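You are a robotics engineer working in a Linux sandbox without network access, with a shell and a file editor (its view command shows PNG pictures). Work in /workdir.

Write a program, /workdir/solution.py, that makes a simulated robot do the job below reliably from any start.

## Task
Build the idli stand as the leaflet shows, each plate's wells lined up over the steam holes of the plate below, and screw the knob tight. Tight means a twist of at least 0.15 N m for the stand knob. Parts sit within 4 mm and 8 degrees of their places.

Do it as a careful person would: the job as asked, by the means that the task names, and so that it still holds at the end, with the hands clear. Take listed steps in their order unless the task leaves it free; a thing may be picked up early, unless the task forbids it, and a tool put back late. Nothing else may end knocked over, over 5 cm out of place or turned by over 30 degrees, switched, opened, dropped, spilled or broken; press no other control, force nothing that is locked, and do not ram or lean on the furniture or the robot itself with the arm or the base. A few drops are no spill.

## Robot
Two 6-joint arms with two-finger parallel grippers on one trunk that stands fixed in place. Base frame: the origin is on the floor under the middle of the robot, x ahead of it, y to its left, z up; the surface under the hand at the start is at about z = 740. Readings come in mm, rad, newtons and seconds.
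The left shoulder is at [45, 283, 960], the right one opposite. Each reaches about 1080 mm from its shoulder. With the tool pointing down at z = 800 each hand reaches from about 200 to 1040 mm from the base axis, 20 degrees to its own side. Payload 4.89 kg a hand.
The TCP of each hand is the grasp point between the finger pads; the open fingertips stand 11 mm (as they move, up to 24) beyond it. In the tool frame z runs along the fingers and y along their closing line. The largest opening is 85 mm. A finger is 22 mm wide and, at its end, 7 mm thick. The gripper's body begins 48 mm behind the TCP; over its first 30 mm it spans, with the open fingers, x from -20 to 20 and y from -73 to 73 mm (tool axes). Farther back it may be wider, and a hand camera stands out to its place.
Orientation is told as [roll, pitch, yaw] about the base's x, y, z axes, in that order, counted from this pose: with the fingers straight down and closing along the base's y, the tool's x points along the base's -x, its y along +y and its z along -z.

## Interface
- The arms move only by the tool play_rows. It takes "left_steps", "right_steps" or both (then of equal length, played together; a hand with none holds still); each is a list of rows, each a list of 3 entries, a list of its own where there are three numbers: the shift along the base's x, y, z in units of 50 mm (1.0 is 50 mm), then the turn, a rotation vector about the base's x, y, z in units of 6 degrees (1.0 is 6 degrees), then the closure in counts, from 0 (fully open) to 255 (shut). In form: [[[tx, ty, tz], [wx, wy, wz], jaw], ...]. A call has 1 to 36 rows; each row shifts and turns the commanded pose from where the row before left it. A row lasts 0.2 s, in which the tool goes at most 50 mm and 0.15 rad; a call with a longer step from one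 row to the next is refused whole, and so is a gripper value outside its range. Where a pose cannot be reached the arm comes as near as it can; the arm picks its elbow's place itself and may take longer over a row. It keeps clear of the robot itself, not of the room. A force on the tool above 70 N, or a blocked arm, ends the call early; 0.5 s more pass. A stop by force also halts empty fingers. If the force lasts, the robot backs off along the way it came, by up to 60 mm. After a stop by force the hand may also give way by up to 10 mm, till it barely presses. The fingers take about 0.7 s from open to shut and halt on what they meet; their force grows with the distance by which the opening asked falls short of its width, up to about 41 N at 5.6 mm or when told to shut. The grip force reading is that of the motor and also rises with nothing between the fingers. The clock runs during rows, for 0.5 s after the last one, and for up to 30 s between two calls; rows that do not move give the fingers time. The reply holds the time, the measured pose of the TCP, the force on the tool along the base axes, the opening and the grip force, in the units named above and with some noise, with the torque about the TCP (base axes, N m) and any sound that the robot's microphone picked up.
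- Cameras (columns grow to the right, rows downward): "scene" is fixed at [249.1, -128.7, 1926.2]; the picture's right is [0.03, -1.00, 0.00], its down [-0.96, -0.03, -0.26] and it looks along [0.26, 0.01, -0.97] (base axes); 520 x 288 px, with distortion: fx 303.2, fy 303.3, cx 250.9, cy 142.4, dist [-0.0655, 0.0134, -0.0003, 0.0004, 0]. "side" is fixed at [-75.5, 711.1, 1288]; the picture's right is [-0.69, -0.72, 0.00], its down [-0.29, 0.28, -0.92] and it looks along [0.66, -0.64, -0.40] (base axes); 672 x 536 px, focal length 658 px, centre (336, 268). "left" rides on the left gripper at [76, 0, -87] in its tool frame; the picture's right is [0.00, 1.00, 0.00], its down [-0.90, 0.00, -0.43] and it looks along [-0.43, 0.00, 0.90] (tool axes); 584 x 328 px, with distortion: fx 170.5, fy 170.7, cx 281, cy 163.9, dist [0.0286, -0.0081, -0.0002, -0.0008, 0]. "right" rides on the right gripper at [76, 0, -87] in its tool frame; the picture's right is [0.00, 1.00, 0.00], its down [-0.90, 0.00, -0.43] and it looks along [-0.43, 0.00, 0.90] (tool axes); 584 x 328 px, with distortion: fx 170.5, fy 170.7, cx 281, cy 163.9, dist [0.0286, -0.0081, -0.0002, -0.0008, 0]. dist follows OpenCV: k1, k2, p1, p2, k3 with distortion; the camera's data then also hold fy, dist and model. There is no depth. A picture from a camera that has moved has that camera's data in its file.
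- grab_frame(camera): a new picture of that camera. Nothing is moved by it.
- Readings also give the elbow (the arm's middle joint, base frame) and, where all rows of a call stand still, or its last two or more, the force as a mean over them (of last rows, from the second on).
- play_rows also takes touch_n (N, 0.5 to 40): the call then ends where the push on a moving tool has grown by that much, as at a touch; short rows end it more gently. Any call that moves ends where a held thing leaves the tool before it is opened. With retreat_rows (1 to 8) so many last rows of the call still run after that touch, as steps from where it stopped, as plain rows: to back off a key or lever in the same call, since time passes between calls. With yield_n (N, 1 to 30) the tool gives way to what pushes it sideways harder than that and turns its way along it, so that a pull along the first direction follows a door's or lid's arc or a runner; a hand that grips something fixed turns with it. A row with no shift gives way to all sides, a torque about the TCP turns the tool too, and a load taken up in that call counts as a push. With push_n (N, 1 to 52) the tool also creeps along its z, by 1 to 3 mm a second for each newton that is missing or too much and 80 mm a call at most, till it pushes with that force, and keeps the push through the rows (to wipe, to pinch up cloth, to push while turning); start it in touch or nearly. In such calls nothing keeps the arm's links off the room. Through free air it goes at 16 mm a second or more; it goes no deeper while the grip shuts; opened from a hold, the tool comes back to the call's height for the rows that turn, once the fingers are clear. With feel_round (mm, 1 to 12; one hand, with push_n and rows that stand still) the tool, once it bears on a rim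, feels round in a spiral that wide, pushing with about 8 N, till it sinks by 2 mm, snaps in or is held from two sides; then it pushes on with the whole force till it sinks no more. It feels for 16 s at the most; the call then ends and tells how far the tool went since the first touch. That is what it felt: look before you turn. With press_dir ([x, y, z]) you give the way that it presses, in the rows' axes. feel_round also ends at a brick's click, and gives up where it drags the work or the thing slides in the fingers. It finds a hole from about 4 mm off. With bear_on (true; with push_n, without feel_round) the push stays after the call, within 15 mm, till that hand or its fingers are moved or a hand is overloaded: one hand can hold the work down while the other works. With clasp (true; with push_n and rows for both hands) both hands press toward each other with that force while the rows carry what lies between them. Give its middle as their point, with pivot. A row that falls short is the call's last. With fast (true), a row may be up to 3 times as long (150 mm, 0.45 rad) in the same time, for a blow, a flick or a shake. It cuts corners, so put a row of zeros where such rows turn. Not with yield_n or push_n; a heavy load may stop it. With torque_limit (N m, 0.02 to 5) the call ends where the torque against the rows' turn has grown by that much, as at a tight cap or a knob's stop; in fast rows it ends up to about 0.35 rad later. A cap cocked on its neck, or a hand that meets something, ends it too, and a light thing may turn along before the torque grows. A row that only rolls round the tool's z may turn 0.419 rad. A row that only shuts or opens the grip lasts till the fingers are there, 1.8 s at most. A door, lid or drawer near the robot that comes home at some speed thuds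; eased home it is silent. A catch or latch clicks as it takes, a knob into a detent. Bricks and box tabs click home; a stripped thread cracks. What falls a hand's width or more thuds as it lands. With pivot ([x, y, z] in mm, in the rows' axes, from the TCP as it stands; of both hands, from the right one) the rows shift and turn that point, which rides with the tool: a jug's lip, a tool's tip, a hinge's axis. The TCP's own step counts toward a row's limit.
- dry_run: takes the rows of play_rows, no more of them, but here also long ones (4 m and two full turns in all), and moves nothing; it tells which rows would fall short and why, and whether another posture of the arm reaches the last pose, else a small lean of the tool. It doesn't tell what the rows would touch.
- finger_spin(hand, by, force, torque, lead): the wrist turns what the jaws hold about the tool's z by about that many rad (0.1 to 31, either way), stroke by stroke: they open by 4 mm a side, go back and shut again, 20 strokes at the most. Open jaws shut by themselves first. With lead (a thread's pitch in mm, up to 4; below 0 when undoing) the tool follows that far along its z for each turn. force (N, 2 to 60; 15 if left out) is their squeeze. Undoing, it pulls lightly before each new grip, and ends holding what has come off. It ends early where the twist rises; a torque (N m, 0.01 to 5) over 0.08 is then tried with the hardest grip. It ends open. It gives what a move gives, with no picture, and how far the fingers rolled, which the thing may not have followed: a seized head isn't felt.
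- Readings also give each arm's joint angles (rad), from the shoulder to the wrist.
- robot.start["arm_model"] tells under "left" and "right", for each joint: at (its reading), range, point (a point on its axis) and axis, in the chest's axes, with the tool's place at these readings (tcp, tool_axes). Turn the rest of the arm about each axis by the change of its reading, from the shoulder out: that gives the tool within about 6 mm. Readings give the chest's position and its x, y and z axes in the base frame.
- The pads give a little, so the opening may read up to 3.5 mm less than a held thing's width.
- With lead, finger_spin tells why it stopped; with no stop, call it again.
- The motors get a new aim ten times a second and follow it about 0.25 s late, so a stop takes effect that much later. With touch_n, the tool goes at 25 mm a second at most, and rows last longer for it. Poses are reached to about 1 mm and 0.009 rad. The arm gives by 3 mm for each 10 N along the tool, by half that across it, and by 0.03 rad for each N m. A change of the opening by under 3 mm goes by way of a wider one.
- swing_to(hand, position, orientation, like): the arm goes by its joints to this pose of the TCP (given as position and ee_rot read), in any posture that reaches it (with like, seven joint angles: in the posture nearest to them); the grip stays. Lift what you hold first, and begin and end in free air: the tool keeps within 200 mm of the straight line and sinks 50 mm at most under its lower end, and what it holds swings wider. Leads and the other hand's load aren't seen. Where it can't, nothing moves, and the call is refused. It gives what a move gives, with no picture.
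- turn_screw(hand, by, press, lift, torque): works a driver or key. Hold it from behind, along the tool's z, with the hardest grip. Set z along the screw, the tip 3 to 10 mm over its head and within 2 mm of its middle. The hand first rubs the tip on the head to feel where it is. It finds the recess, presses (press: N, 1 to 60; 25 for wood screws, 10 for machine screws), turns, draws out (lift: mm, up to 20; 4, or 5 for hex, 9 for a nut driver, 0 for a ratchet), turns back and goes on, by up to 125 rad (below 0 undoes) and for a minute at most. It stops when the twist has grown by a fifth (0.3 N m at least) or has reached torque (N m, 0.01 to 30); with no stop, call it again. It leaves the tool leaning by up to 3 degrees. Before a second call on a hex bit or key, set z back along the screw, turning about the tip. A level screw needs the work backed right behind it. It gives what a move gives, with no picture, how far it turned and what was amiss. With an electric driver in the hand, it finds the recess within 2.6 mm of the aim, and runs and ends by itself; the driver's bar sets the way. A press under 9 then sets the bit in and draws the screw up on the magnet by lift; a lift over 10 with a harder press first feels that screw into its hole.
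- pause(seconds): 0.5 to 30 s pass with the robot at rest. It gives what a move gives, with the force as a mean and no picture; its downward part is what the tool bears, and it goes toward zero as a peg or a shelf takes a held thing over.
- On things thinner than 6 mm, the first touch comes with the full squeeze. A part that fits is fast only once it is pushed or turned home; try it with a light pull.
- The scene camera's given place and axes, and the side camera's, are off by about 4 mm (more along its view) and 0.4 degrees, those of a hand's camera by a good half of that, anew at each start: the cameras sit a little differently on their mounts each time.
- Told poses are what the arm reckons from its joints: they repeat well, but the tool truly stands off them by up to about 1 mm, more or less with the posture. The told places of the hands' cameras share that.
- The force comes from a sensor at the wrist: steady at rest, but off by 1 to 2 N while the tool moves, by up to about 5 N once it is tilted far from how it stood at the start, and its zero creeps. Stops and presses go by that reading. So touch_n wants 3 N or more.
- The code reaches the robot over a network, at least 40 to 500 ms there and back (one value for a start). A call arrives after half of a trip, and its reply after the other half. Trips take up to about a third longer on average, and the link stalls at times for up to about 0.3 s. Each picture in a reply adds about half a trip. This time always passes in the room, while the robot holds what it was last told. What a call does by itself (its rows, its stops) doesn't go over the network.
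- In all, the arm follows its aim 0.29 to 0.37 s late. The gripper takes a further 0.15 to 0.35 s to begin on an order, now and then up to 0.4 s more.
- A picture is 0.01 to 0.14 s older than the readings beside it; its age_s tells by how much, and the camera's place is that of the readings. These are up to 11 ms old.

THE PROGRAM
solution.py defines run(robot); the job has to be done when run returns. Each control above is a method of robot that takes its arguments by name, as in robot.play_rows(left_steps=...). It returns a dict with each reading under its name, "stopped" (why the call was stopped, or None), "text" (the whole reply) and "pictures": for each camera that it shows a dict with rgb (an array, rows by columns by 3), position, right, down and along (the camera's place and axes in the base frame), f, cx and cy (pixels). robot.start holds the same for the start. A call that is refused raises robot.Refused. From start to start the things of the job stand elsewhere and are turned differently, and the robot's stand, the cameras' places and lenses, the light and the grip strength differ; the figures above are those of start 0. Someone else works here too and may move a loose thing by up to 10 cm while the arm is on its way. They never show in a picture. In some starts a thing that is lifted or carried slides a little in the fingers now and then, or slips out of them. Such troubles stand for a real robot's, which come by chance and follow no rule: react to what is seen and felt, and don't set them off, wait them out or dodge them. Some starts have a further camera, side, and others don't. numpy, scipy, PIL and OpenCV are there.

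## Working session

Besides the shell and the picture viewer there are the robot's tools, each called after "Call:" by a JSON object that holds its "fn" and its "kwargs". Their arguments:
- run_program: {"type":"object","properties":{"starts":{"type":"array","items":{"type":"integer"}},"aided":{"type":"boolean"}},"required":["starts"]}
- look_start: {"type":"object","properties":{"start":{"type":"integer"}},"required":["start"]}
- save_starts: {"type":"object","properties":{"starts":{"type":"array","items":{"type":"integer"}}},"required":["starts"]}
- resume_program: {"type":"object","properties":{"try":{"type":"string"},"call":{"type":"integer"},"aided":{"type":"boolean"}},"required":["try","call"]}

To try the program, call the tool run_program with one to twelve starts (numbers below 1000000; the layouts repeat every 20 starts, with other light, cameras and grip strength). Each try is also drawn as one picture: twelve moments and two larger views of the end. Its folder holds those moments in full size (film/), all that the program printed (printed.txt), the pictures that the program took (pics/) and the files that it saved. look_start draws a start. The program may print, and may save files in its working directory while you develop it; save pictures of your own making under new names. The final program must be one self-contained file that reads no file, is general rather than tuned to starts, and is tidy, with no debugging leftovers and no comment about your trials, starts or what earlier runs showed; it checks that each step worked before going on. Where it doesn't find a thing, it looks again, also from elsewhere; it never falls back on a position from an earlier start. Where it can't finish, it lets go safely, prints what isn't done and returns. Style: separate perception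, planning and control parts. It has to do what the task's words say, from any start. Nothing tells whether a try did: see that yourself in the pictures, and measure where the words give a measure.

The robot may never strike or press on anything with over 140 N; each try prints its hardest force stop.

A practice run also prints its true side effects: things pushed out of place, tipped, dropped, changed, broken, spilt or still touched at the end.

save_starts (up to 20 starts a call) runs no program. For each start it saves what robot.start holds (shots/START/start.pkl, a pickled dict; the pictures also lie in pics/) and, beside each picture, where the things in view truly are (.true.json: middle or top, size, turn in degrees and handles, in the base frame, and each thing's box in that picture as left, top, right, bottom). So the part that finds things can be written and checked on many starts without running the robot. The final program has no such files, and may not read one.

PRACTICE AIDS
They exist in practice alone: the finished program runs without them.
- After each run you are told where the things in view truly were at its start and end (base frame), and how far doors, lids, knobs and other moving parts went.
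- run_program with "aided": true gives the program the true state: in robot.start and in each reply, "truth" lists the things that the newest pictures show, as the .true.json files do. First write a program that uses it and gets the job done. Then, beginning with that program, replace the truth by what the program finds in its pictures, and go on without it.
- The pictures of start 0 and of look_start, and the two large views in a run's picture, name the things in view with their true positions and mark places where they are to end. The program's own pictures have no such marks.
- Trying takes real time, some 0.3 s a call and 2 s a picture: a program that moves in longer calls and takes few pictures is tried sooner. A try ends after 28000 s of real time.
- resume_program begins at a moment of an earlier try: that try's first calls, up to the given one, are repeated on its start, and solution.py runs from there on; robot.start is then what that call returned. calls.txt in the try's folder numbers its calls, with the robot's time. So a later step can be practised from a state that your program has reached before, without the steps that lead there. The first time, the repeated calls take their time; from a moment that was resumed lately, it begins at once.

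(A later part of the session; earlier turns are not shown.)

View /workdir/pics/a.png

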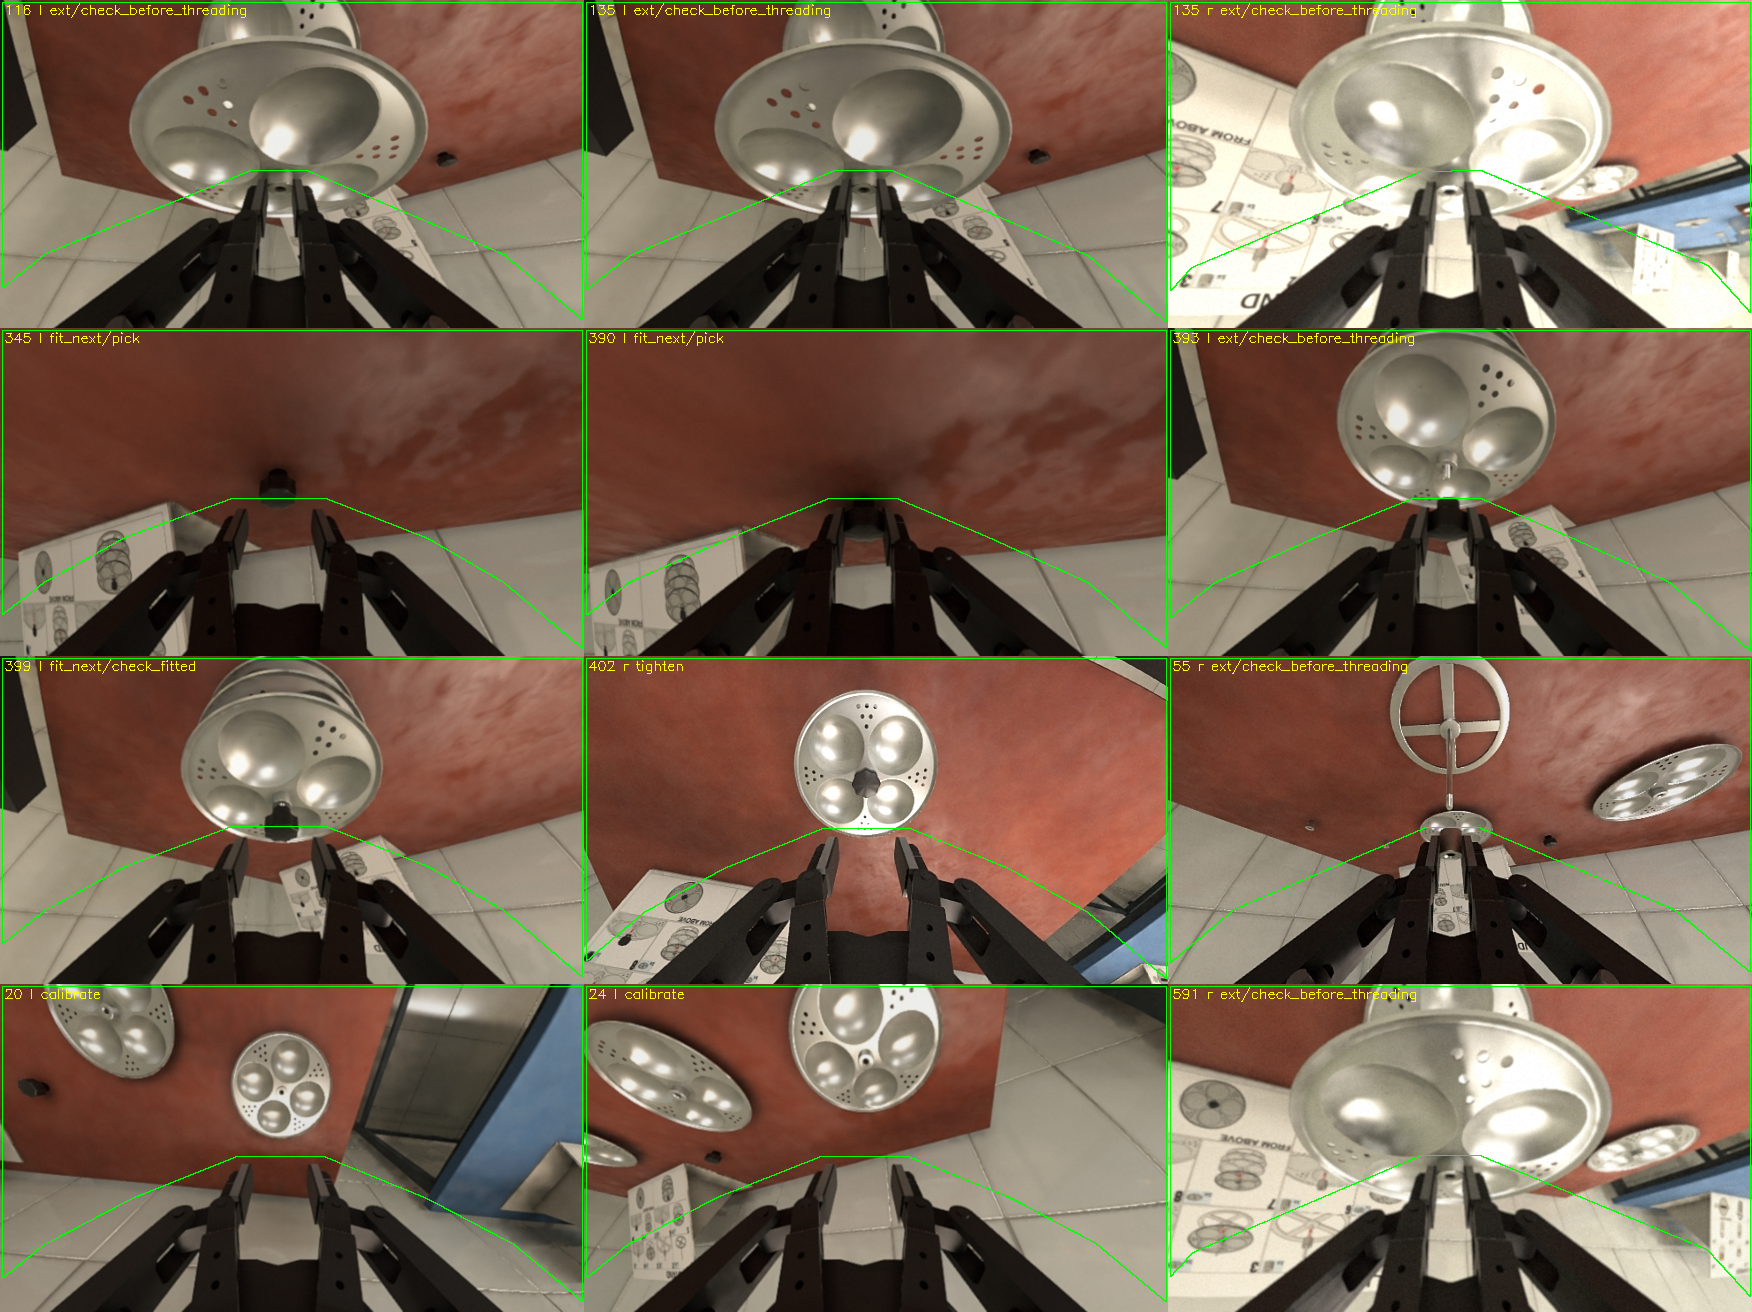

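```bash
cd /workdir && wc -l src/*.py && cat src/0_head.py && cat build.sh debug.py dev.py
```

```text
  122 src/0_head.py
  320 src/1_perception.py
  312 src/2_planning.py
  104 src/3_control.py
  486 src/4_job.py
 1344 total
"""Builds the idli stand: spacer, plate, spacer, plate, spacer, plate, knob, and screws the knob tight.

Lengths are in mm, angles in rad, all in the base frame unless said otherwise. The file has five parts:
the things' dimensions, perception, planning, control, and the job itself.
"""
from dataclasses import dataclass, field

import cv2
import numpy as np
from scipy import ndimage
from scipy.optimize import least_squares
from scipy.spatial.transform import Rotation

# ======================================================================================================
# The things of the job
# ======================================================================================================

UP = np.array([0.0, 0.0, 1.0])
QUARTER = np.pi / 2
TABLE_GUESS = 740.0


@dataclass(frozen=True)
class Kind:
    """A kind of part. Heights count from the table when the part stands on it."""
    name: str
    radius: float
    height: float
    mouth: float        # where its bore begins
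    grip_back: float    # the TCP holds it from this far behind its axis ...
    grip_height: float  # ... and at this height
    widths: tuple       # least and greatest opening while it is held


SPACER = Kind('spacer', 9.0, 20.0, 0.0, 9.0, 32.0, (16.0, 19.5))
PLATE = Kind('plate', 92.0, 28.0, 8.0, 5.5, 45.5, (18.0, 21.5))
KNOB = Kind('knob', 15.5, 27.0, 0.0, 8.0, 33.0, (26.0, 32.5))
FOOT = Kind('foot', 78.0, 8.0, 0.0, 9.0, 48.0, (2.0, 8.0))

BUILD_ORDER = (SPACER, PLATE, SPACER, PLATE, SPACER, PLATE, KNOB)
ROD_TOP = 142.0
RING_INNER, RING_TOP, SPOKE_HALF_WIDTH = 66.0, 4.0, 7.5
SHEET_TOP, RIM_TOP = 18.0, 22.0
HUB = np.array([0.0, 0.0, PLATE.mouth])
KNOB_HEAD_BOTTOM, KNOB_HEAD_TOP, KNOB_HEAD_RADIUS = 12.0, 26.5, 14.5
KNOB_FREE_FALL = 8.5      # the knob goes this far down the rod before its thread takes
LEAFLET_WIDTH, LEAFLET_HEIGHT, LEAFLET_LEAN = 420.0, 265.0, np.radians(26)


def unit(angle):
    """The level unit vector at this angle from the base's x."""
    angle = np.asarray(angle, float)
    return np.stack([np.cos(angle), np.sin(angle), np.zeros_like(angle)], -1)


def turn(vector):
    """The matrix of a rotation vector."""
    return Rotation.from_rotvec(vector).as_matrix()


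def wrap(angle, period=2 * np.pi):
    return (angle + period / 2) % period - period / 2


def gap(a, b):
    """The level distance between points."""
    return np.linalg.norm(np.asarray(a)[..., :2] - np.asarray(b)[..., :2], axis=-1)


# The steam holes in a plate's own frame, whose x runs through a well.
HOLES = np.array([radius * unit(QUARTER * (cluster + 0.5) + np.radians(side)) + SHEET_TOP * UP
                  for cluster in range(4)
                  for radius, side in ((58, 0), (68, -4), (68, 4), (78, -7), (78, 0), (78, 7))])


@dataclass(frozen=True, eq=False)
class Pose:
    position: np.ndarray
    axes: np.ndarray = field(default_factory=lambda: np.eye(3))

    @staticmethod
    def level(position, yaw=0.0):
        return Pose(np.array(position, float), turn(yaw * UP))

    @property
    def yaw(self):
        return np.arctan2(self.axes[1, 0], self.axes[0, 0])

    @property
    def tilt(self):
        return np.arccos(min(1.0, abs(self.axes[2, 2])))

    def __matmul__(self, other):
        return Pose(self.place(other.position), self.axes @ other.axes)

    def place(self, points):
        return np.asarray(points) @ self.axes.T + self.position

    def inverse(self):
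        return Pose(-self.axes.T @ self.position, self.axes.T)

    def shifted(self, by):
        return Pose(self.position + by, self.axes)

    def at_height(self, z):
        return self.shifted((z - self.position[2]) * UP)

    def nudged(self, change):
        """Shifted and turned along its own axes by six numbers."""
        return self @ Pose(np.asarray(change[:3], float), turn(change[3:]))


@dataclass(eq=False)
class Part:
    """A part and where it is: the pose of the middle of its underside."""
    kind: Kind
    pose: Pose

    @property
    def position(self):
        return self.pose.position

cd /workdir; cat src/*.py > solution.py; if [ "$1" != final ]; then cat debug.py >> solution.py; fi; python3 -m py_compile solution.py && wc -l solution.py


# ---------------- practice-only logging ----------------
import pickle, time, traceback
np.set_printoptions(suppress=True, precision=1, linewidth=200)
_LOG = open('log.txt', 'w'); _S = {'clock': 0, 'depth': 0, 'truth': None, 'n': 0, 'pics': [], 'stack': [], 'b': None}
def _log(*a):
    print(f"{_S['n']:3d} {_S['clock']:6.1f} " + ' ' * _S['depth'], *a, file=_LOG); _LOG.flush()
def _fmt(v):
    if isinstance(v, Part): return f'{v.kind.name}{v.position}y{np.degrees(v.pose.yaw):.1f}'
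    if isinstance(v, Pose): return f'{v.position}'
    if isinstance(v, (float, np.floating)): return f'{v:.2f}'
    if isinstance(v, (list, Picture)): return '..'
    return str(v)
def _near(kind, pos):
    if not _S['truth']: return ''
    c = [t for t in _S['truth'] if kind.name in t['name']]
    if not c: return ''
    t = min(c, key=lambda t: np.linalg.norm(np.array(t['centre']) - pos))
    return f" TRUE {t['centre']} y{t['yaw']} t{t['tilt']}"
class _Robot:
    def __init__(s, r): s._r = r; s.start = r.start; s.Refused = r.Refused
    def __getattr__(s, name):
        f = getattr(s._r, name)
        def call(**k):
            rep = f(**k); _S['n'] += 1
            _S['clock'] = rep.get('clock', _S['clock'])
            if rep.get('truth'): _S['truth'] = rep['truth']
            if name == 'play_rows':
                d = 'left' if 'left_steps' in k else 'right'
                opt = {a: b for a, b in k.items() if 'steps' not in a}
                extra = {a[:60]: str(v)[:90] for a, v in rep.items() if not a.startswith(('left_', 'right_', 'chest', 'right joints', 'left joints', 'stopped')) and a not in ('text', 'truth', 'pictures', 'clock')}
                if opt or rep['stopped'] or extra or len(k[d + '_steps']) == 1:
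                    _log('.', d[0], len(k[d + '_steps']), opt or '', rep[d + '_position'], 'F', rep[d + '_force'], 'Mz', rep[d + '_moment'][2], 'o', rep[d + '_opening'], 'q6', rep[d + '_joint angles'][-1], str(rep['stopped'] or '')[:130], extra or '')
            if name == 'dry_run' and 'every row is in reach' not in rep: _log('dry', rep['text'][:300])
            return rep
        return call
def _wrap(name):
    f = getattr(Builder, name)
    def g(self, *a):
        _S['b'] = self
        _log(name, self.arm.side[0], *[_fmt(v) for v in a]); _S['depth'] += 1; _S['stack'].append(name)
        try: r = f(self, *a)
        except Setback as e:
            _log('!!', e); raise
        finally: _S['depth'] -= 1; _S['stack'].pop()
        w = self.world
        if name == 'survey': _log('  =', w.bounds, w.leaflet and (w.leaflet.position, np.degrees(w.leaflet.yaw)), _fmt(w.stand), *[_fmt(p) for p in w.loose])
        if name == 'calibrate': _log('  = table', round(w.table_z, 2), 'mount', self.arm.mount[:3], np.degrees(self.arm.mount[3:]) * 10)
        if name == 'locate': _log('  =', _fmt(a[0]), _near(a[0].kind, a[0].position))
        if name == 'find_stand': _log('  =', _fmt(w.stand), _near(FOOT, w.stand.position))
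        if name in ('pick', 'check_before_threading') and self.load:
            p = self.arm.tool @ self.load.hold
            _log('  = hold', self.load.hold.position, 'at', p.position, f'y{np.degrees(p.yaw):.1f} t{np.degrees(p.tilt):.1f}', _near(self.load.part.kind, p.position), getattr(self, 'dbg', ''))
        if name == 'check_fitted': _log('  =', getattr(self, 'dbg', ''), _near(BUILD_ORDER[a[0]], w.seat(a[0]).position + 12 * UP))
        self.dbg = ''
        return r
    setattr(Builder, name, g)
for _n in ('survey', 'calibrate', 'locate', 'find_stand', 'pick', 'set_down', 'relocate', 'fit_next', 'check_before_threading', 'thread', 'check_fitted', 'tighten', 'recover', 'let_go'):
    if hasattr(Builder, _n): _wrap(_n)
_look = Arm.look
def _look2(self):
    p = _look(self); b = _S['b']
    _S['pics'].append(dict(n=_S['n'], tag='/'.join(_S['stack']), side=self.side, tool=(self.tool.position, self.tool.axes), opening=self.opening, mount=self.mount, truth=_S['truth'], table=b.world.table_z,
                           level=len(b.world.stack), load=b.load and (b.load.part.kind.name, b.load.hold.position, b.load.hold.axes), stand=b.world.stand and (b.world.stand.position, b.world.stand.pose.yaw),
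                           data={k: v for k, v in p.data.items() if k != 'rgb'}, png=cv2.imencode('.png', p.data['rgb'])[1]))
    _log('pic', len(_S['pics']) - 1)
    return p
Arm.look = _look2
_run = run
def run(robot):
    t = time.time()
    try: _run(_Robot(robot))
    except Exception:
        print(traceback.format_exc()[-1200:]); raise
    finally:
        pickle.dump(_S['pics'], open('looks.pkl', 'wb')); print('real s', int(time.time() - t), 'clock', _S['clock'])
import json,glob,pickle,sys,time
import numpy as np, cv2
np.set_printoptions(suppress=True,precision=2,linewidth=200)
exec(''.join(open(f).read() for f in sorted(glob.glob('/workdir/src/*.py'))))
_a=np.radians(25.36)
CAM=Pose(np.array([76,0,-87.]),np.column_stack([[0,1,0],[-np.cos(_a),0,-np.sin(_a)],[-np.sin(_a),0,np.cos(_a)]]))
def pic(path,opening=42,mount=np.zeros(6)):
    c=json.load(open(path.replace('.png','.json'))); c['rgb']=cv2.imread(path)[:,:,::-1].copy()
    told=Pose(np.array(c['position']),np.column_stack([c['right'],c['down'],c['along']]))
    return Picture(c,told@CAM.inverse(),opening,np.array(mount,float))
def truth(s):
    th={}
    for f in glob.glob(f'/workdir/shots/{s%20}/pics/*.true.json'):
        for t in json.load(open(f))['things']: th[(t['name'],tuple(t['centre']))]=t
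    return list(th.values())
def tile(ims,out,cols):
    H=max(i.shape[0] for i in ims); W=max(i.shape[1] for i in ims)
    ims=[cv2.copyMakeBorder(np.ascontiguousarray(i),0,H-i.shape[0],0,W-i.shape[1],0) for i in ims]
    while len(ims)%cols: ims.append(np.zeros_like(ims[0]))
    cv2.imwrite(out,np.vstack([np.hstack(ims[i:i+cols]) for i in range(0,len(ims),cols)]))
def looks(run):
    f=glob.glob(f'/workdir/runs/{run}*/looks.pkl')[0]; out=[]
    for d in pickle.load(open(f,'rb')):
        data=dict(d['data']); data['rgb']=cv2.imdecode(d['png'],1)
        p=Picture(data,Pose(*d['tool']),d['opening'],d['mount']); p.d=d; out.append(p)
    return out
def show(ps,out='pics/a.png',cols=3,crop=None,scale=1,labels=None):
    ims=[]
    for i,p in enumerate(ps):
        im=getattr(p,'im',None)
        if im is None: im=p.data['rgb'][:,:,::-1].copy()
        if crop: im=im[crop[1]:crop[3],crop[0]:crop[2]]
        im=cv2.resize(im,None,fx=scale,fy=scale,interpolation=cv2.INTER_CUBIC)
        cv2.putText(im,labels[i] if labels else f"{p.d['n']} {p.d['side'][0]} {p.d['tag'][-26:]}",(4,14),0,0.45,(0,255,255)); ims.append(im)
    tile(ims,out,cols)
```

```bash
cd /workdir && cat src/1_perception.py
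```

```text
# ======================================================================================================
# Perception
# ======================================================================================================

class Picture:
    """A hand camera's picture, with what is needed to map the room into it."""

    def __init__(self, data, tool, opening, mount):
        self.data = data
        self.tool = tool
        self.told = Pose(np.array(data['position'], float),
                         np.column_stack([data['right'], data['down'], data['along']]))
        self.camera = self.told.nudged(mount)
        self.red, self.green = (data['rgb'][:, :, channel].astype(np.float32) for channel in (0, 1))
        self.clear = np.zeros(self.red.shape, np.float32)
        self.clear[2:-2, 2:-2] = 1
        finger = opening / 2 + 12
        self.hide(tool.place([(x, side * y, z) for side in (-1, 1)
                              for x, y, z in ((14, finger, 27), (20, finger + 35, -25), (20, 80, -48),
                                              (20, 80, -70), (-40, 80, -70))]))

    def hide(self, points):
        """Rules out what the convex body with these corners covers."""
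        cv2.fillConvexPoly(self.clear, cv2.convexHull(np.rint(self.project(points)).astype(np.int32)), 0)

    def project(self, points, camera=None):
        camera = camera or self.camera
        local = (np.asarray(points, float) - camera.position) @ camera.axes
        x, y = (np.clip(local[..., i] / np.maximum(local[..., 2], 1e-3), -2.1, 2.1) for i in (0, 1))
        k1, k2, p1, p2, k3 = self.data.get('dist', np.zeros(5))
        r2 = np.minimum(x * x + y * y, 4.5)
        gain = 1 + r2 * (k1 + r2 * (k2 + r2 * k3))
        column = x * gain + 2 * p1 * x * y + p2 * (r2 + 2 * x * x)
        row = y * gain + 2 * p2 * x * y + p1 * (r2 + 2 * y * y)
        return np.stack([self.data['f'] * column + self.data['cx'],
                         self.data.get('fy', self.data['f']) * row + self.data['cy']], -1)

    def sample(self, points, *images):
        """Whether each point of a two-dimensional array is in clear view, and the images' values there."""
        pixels = self.project(points).astype(np.float32)
        seen = cv2.remap(self.clear, pixels, None, cv2.INTER_NEAREST) > 0
        return [seen] + [cv2.remap(image, pixels, None, cv2.INTER_CUBIC, borderMode=cv2.BORDER_REPLICATE)
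                         for image in images]

    def grain(self, points):
        """How many mm of a level surface one pixel covers at these points."""
        offset = np.asarray(points) - self.camera.position
        depth = np.maximum(offset @ self.camera.axes[:, 2], 1.0)
        return depth / self.data['f'] * np.sqrt(depth / np.maximum(-offset[..., 2], 1.0))

    def greyness(self):
        """0 on the table's red, 1 on what has no colour, whatever the light."""
        redness = (self.red - self.green) / (self.red + self.green + 8)
        table = redness[(redness > 0.17) & (self.clear > 0)]
        typical = np.median(table) if table.size > 500 else 0.3
        return np.clip((0.85 * typical - redness) / (0.85 * typical - 0.08), 0, 1).astype(np.float32)


def grid(half, step):
    """Points on a square round the origin of the x-y plane; x grows with the first index."""
    count = int(round(half / step))
    x, y = np.mgrid[-count:count + 1, -count:count + 1] * float(step)
    return np.stack([x, y, np.zeros_like(x)], -1)


def summits(score, least, spacing):
    """The indices of a map's local maxima."""
    return np.argwhere((score > least) & (score == ndimage.maximum_filter(score, spacing)))


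def mean_under(kernel, image, seen):
    """The mean of the seen part of a map under a kernel, and the share of the kernel that is seen."""
    kernel = kernel.astype(np.float32) / kernel.sum()
    share = cv2.filter2D(seen.astype(np.float32), -1, kernel, borderType=cv2.BORDER_CONSTANT)
    total = cv2.filter2D((image * seen).astype(np.float32), -1, kernel, borderType=cv2.BORDER_CONSTANT)
    return total / np.maximum(share, 1e-3), share


# ---- Finding parts on the table ----------------------------------------------------------------------

MAP_STEP = 2.0


def annulus(*bands):
    radius = np.linalg.norm(grid(max(outer for _, outer in bands), MAP_STEP), axis=-1)
    return np.any([(inner <= radius) & (radius <= outer) for inner, outer in bands], axis=0)


# For each kind: the height to look at, where it is grey, where the table shows round it,
# the least contrast between the two, and the coarsest pixel that still shows it.
SIGNATURES = {
    PLATE: (RIM_TOP, annulus((0, 20), (82, 92)), annulus((94, 104)), 0.68, 7.0),
    FOOT: (RING_TOP, annulus((66, 78)), annulus((56, 65), (79, 87)), 0.5, 5.5),
    KNOB: (22.0, annulus((0, 15)), annulus((18, 26)), 0.62, 4.5),
    SPACER: (SPACER.height, annulus((0, 9)), annulus((11, 19)), 0.5, 4.0),
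}


@dataclass
class Sighting:
    kind: Kind
    position: np.ndarray
    score: float
    grain: float


def sight_parts(picture, kind, centre, reach):
    """All upright parts of a kind that the picture shows within reach of a point on the table."""
    height, inside, outside, least, coarsest = SIGNATURES[kind]
    points = grid(reach + kind.radius + 20, MAP_STEP) + centre + height * UP
    seen, grey, red, green = picture.sample(points, picture.greyness(), picture.red, picture.green)
    (inner, inner_share), (outer, outer_share) = (mean_under(k, grey, seen) for k in (inside, outside))
    grain = picture.grain(points)
    small = kind.radius < 30
    fits = (inner_share > (0.9 if small else 0.55)) & (outer_share > 0.5) & (grain < coarsest)
    if small:
        image = green if kind is SPACER else red
        ratio = mean_under(inside, image, seen)[0] / np.maximum(mean_under(outside, image, seen)[0], 1)
        fits &= (outer < 0.3) & (ratio > 1.2 if kind is SPACER else ratio < 0.95)
    if kind is SPACER:
        bore, face = (mean_under(annulus(band), green, seen)[0] for band in ((0, 2), (4, 7.5)))
        fits &= ndimage.binary_dilation(bore < 0.93 * face)
    score = np.where(fits & (gap(points, centre) < reach), inner - outer, 0)
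    found = [Sighting(kind, points[i, j] - height * UP, score[i, j], grain[i, j])
             for i, j in summits(score, least, 15)]
    if kind is SPACER:
        found = [s for s in found if not sight_parts(picture, KNOB, s.position, 22)]
    return found


def hidden_by_rod(picture, sighting, foot):
    """Whether the sighting is only the bright rod, seen against the table."""
    rod = picture.project(foot + np.linspace(0, ROD_TOP, 60)[:, None] * UP)
    spot = picture.project(sighting.position + SIGNATURES[sighting.kind][0] * UP)
    return np.linalg.norm(rod - spot, axis=1).min() < 6


def merge_sightings(sightings):
    """One position for each thing that was sighted, the surest first."""
    groups = []
    for sighting in sorted(sightings, key=lambda s: s.grain):
        for group in groups:
            if gap(group[0].position, sighting.position) < max(16, sighting.kind.radius):
                group.append(sighting)
                break
        else:
            groups.append([sighting])
    groups.sort(key=lambda group: -sum(s.score / s.grain for s in group))
    return [np.average([s.position for s in group], axis=0, weights=[s.score / s.grain ** 3 for s in group])
            for group in groups]


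def map_room(pictures, table_z):
    """The table's bounds (least and greatest x and y) and the pose of the leaflet's front edge, or None."""
    step = 4.0
    points = grid(900, step)[85:-45] + (650, 0, table_z)
    total, weight = np.zeros(points.shape[:2]), np.zeros(points.shape[:2])
    for picture in pictures:
        seen, grey = picture.sample(points, picture.greyness())
        trust = seen / picture.grain(points) ** 2
        total += trust * grey
        weight += trust
    seen = weight > 0
    grey = total / np.maximum(weight, 1e-9)
    labels, _ = ndimage.label(ndimage.binary_opening(seen & (grey < 0.5), iterations=3))
    top = points[labels == np.argmax(np.bincount(labels.ravel())[1:]) + 1]
    bounds = top[:, :2].min(0), top[:, :2].max(0)

    best, leaflet = 0.0, None
    for yaw in np.radians(np.arange(-15, 16, 3)):
        depth, along, _ = np.moveaxis(np.abs(grid(LEAFLET_WIDTH / 2 + 60, step) @ turn(yaw * UP) - (10, 0, 0)), -1, 0)
        front = np.abs((grid(LEAFLET_WIDTH / 2 + 60, step) @ turn(yaw * UP))[..., 0] + 10)
        sheet = mean_under((depth < 9) & (along < LEAFLET_WIDTH / 2), grey, seen)
        before = mean_under((front < 9) & (along < LEAFLET_WIDTH / 2), grey, seen)
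        beside = mean_under((depth < 9) & (np.abs(along - LEAFLET_WIDTH / 2 - 25) < 20), grey, seen)
        score = (sheet[0] - np.maximum(before[0], 0.8 * beside[0])) * (sheet[1] > 0.7) * (before[1] > 0.7)
        score *= points[..., 0] < bounds[1][0] - 80
        if score.max() > max(best, 0.5):
            best, leaflet = score.max(), Pose.level(points[np.unravel_index(score.argmax(), score.shape)], yaw)
    return bounds, leaflet


# ---- Measuring parts closely -------------------------------------------------------------------------

def dark_spots(picture, plate, half):
    """A map of how much each place on a plate's sheet looks like a steam hole, its points, and its peaks."""
    step = 0.75
    points = grid(half, step) + SHEET_TOP * UP
    seen, green = picture.sample(plate.place(points), picture.green)
    shade = np.log(np.maximum(green, 0) + 15)
    xx, xy, yy = (ndimage.gaussian_filter(shade, 2.2, order=order) for order in ((2, 0), (1, 1), (0, 2)))
    hollow = 2.2 ** 2 * ((xx + yy) / 2 - np.hypot((xx - yy) / 2, xy)) * ndimage.binary_erosion(seen, iterations=4)
    bowl = xx + yy
    peaks = []
    for i, j in summits(hollow, 0.006, 7):
        patch = bowl[i - 3:i + 4, j - 3:j + 4]
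        weight = np.maximum(patch - 0.55 * patch.max(), 0)
        peaks.append(points[i, j] + step * np.append(np.array(ndimage.center_of_mass(weight)) - 3, 0))
    return np.clip(hollow, 0, 0.04), step, picture.project(plate.place(np.reshape(peaks, (-1, 3))))


def match_holes(picture, plate, spots, tolerance):
    """The holes of a plate in this pose that have a dark spot near them, and those spots' pixels."""
    holes = plate.place(HOLES)
    distance = np.linalg.norm(picture.project(holes)[:, None] - spots[None], axis=2)
    near = distance.min(1) < np.maximum(tolerance / picture.grain(holes), 0.7)
    return HOLES[near], spots[distance.argmin(1)[near]]


ON_A_LEVEL = np.array([0, 0, 0.4, 60, 60, 0])      # how firmly a fit keeps each of a pose's six numbers
IN_THE_HAND = np.array([0, 0, 0, 3, 1, 0])


def measure_plate(picture, guess, reach=18.0, firmness=ON_A_LEVEL):
    """A plate's pose from its steam holes, with the holes used and their pixels; None if it isn't there."""
    hollow, step, spots = dark_spots(picture, guess, 84 + reach)
    if len(spots) < 6:
        return None
    middle, span = len(hollow) // 2, int(reach / step)
    best, plate = -1.0, None
    for yaw in np.radians(np.arange(-45, 45, 1.5)):
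        corners = np.rint((HOLES @ turn(yaw * UP).T)[:, :2] / step).astype(int) + middle - span
        votes = sum(hollow[i:i + 2 * span + 1, j:j + 2 * span + 1] for i, j in corners)
        if votes.max() > best:
            shift = (np.array(np.unravel_index(votes.argmax(), votes.shape)) - span) * step
            best, plate = votes.max(), guess.nudged([*shift, 0, 0, 0, yaw])
    start = plate
    for tolerance in (3.5, 2.5, 1.5, 1.0):
        holes, pixels = match_holes(picture, plate, spots, tolerance)
        if len(holes) < 8:
            return None
        fit = least_squares(lambda change: np.append(picture.project(start.nudged(change).place(holes)) - pixels,
                                                     firmness * change),
                            np.zeros(6), loss='soft_l1', f_scale=0.2, x_scale=[1, 1, 1, 0.01, 0.01, 0.01])
        plate = start.nudged(fit.x)
    return plate, holes, pixels


def calibrate(views, plate):
    """How the camera sits on its mount, and the plate's pose, from several (picture, holes, pixels)."""
    def errors(x):
        pose = plate.nudged([*x[6:9], 0, 0, x[9]])
        return np.concatenate([(picture.project(pose.place(holes), picture.told.nudged(x[:6])) - pixels).ravel()
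                               for picture, holes, pixels in views] + [0.15 * x[:3], 60 * x[3:6]])

    fit = least_squares(errors, np.zeros(10), loss='soft_l1', f_scale=0.3,
                        x_scale=[1, 1, 1, 0.01, 0.01, 0.01, 1, 1, 1, 0.01])
    return fit.x[:6], plate.nudged([*fit.x[6:9], 0, 0, fit.x[9]]), np.sqrt(np.mean(fit.fun ** 2))


def circle(radius, height, angles, outward=1):
    """Points of a level circle, and the level directions in which they face the table."""
    return radius * unit(angles) + np.multiply.outer(height * np.ones_like(angles), UP), outward * unit(angles)


def outline(kind, pose, eye):
    """A part's edges against the table as seen from the eye: points and their normals, in its own frame."""
    if kind is FOOT:
        angles = np.radians(np.arange(0, 360, 4))
        edges = [circle(FOOT.radius, RING_TOP, angles),
                 circle(RING_INNER, RING_TOP, angles[np.abs(wrap(angles, QUARTER)) > 0.22], -1)]
        for spoke in np.arange(4) * QUARTER:
            for side in (-1, 1):
                normal = side * unit(spoke + QUARTER)
                points = np.arange(26, 60, 6)[:, None] * unit(spoke) + SPOKE_HALF_WIDTH * normal + RING_TOP * UP
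                edges.append((points, np.tile(normal, (len(points), 1))))
        return [np.concatenate(column) for column in zip(*edges)]
    angles = np.radians(np.arange(0, 360, 3 if kind is PLATE else 7.5))
    if kind is KNOB:
        facing = unit(angles) @ pose.inverse().place(eye) > KNOB_HEAD_RADIUS
        return circle(KNOB_HEAD_RADIUS, np.where(facing, KNOB_HEAD_BOTTOM, KNOB_HEAD_TOP), angles)
    return circle(kind.radius, RIM_TOP if kind is PLATE else kind.height, angles)


def measure_outline(picture, kind, guess, reaches):
    """A level part's pose from its edges, and the shares of them that fit and that are in view."""
    image = picture.green - (0.6 if kind is SPACER else 1.0) * picture.red
    pose = guess
    for reach in reaches:
        local, facing = outline(kind, pose, picture.camera.position)
        points, normals = pose.place(local), facing @ pose.axes.T
        blur = max(0.4, 0.6 * np.median(picture.grain(points)))
        steps = np.arange(-reach - 3 * blur, reach + 3 * blur, 0.1)
        seen, profile = picture.sample(points[:, None] + steps[None, :, None] * normals[:, None], image)
        drop = -ndimage.gaussian_filter1d(profile, blur / 0.1, axis=1, order=1) * (np.abs(steps) <= reach)
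        offsets, strength, seen = steps[drop.argmax(1)], drop.max(1) * blur / 0.1, seen.all(1)
        usable = seen & (strength > 3.0)
        if usable.sum() < 12:
            return pose, 0.0, seen.mean()
        spin = np.cross(local, facing)[:, 2]
        model = np.column_stack([facing[:, :2], spin, np.ones(len(spin))])[usable]
        fit = least_squares(lambda x: np.append(model @ x - offsets[usable], [0.1 * x[0], 0.1 * x[1], x[2], x[3]]),
                            np.zeros(4), loss='cauchy', f_scale=max(0.5, reach / 4))
        pose = pose.nudged([*fit.x[:2], 0, 0, 0, fit.x[2]])
    return pose, np.sum(np.abs(fit.fun[:-4]) < 1.2) / seen.sum(), seen.mean()


def spoke_direction(picture, position):
    angles = np.radians(np.arange(360))
    points = position + RING_TOP * UP + np.arange(26, 60, 4)[:, None, None] * unit(angles)
    seen, grey = picture.sample(points, picture.greyness())
    return np.angle(np.sum(seen * (grey - grey[seen].mean()) * np.exp(4j * angles))) / 4


def measure(picture, kind, position):
    """The exact pose of an upright part that stands near this position, or None."""
    if kind is PLATE:
        found = measure_plate(picture, Pose.level(position))
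        return found and Pose.level([*found[0].position[:2], position[2]], found[0].yaw)
    yaw = spoke_direction(picture, position) if kind is FOOT else 0.0
    pose, fitting, seen = measure_outline(picture, kind, Pose.level(position, yaw), (6, 4, 2.5, 2))
    return pose if fitting > 0.55 and seen > 0.4 else None


def hand_patch(picture, kind, hold, margin=0):
    """The piece of the picture that shows a held part between the fingers."""
    middle = picture.project((picture.tool @ hold).place(0.6 * kind.height * UP))
    return cv2.getRectSubPix(picture.green, (41 + 2 * margin, 37 + 2 * margin), tuple(middle))
```

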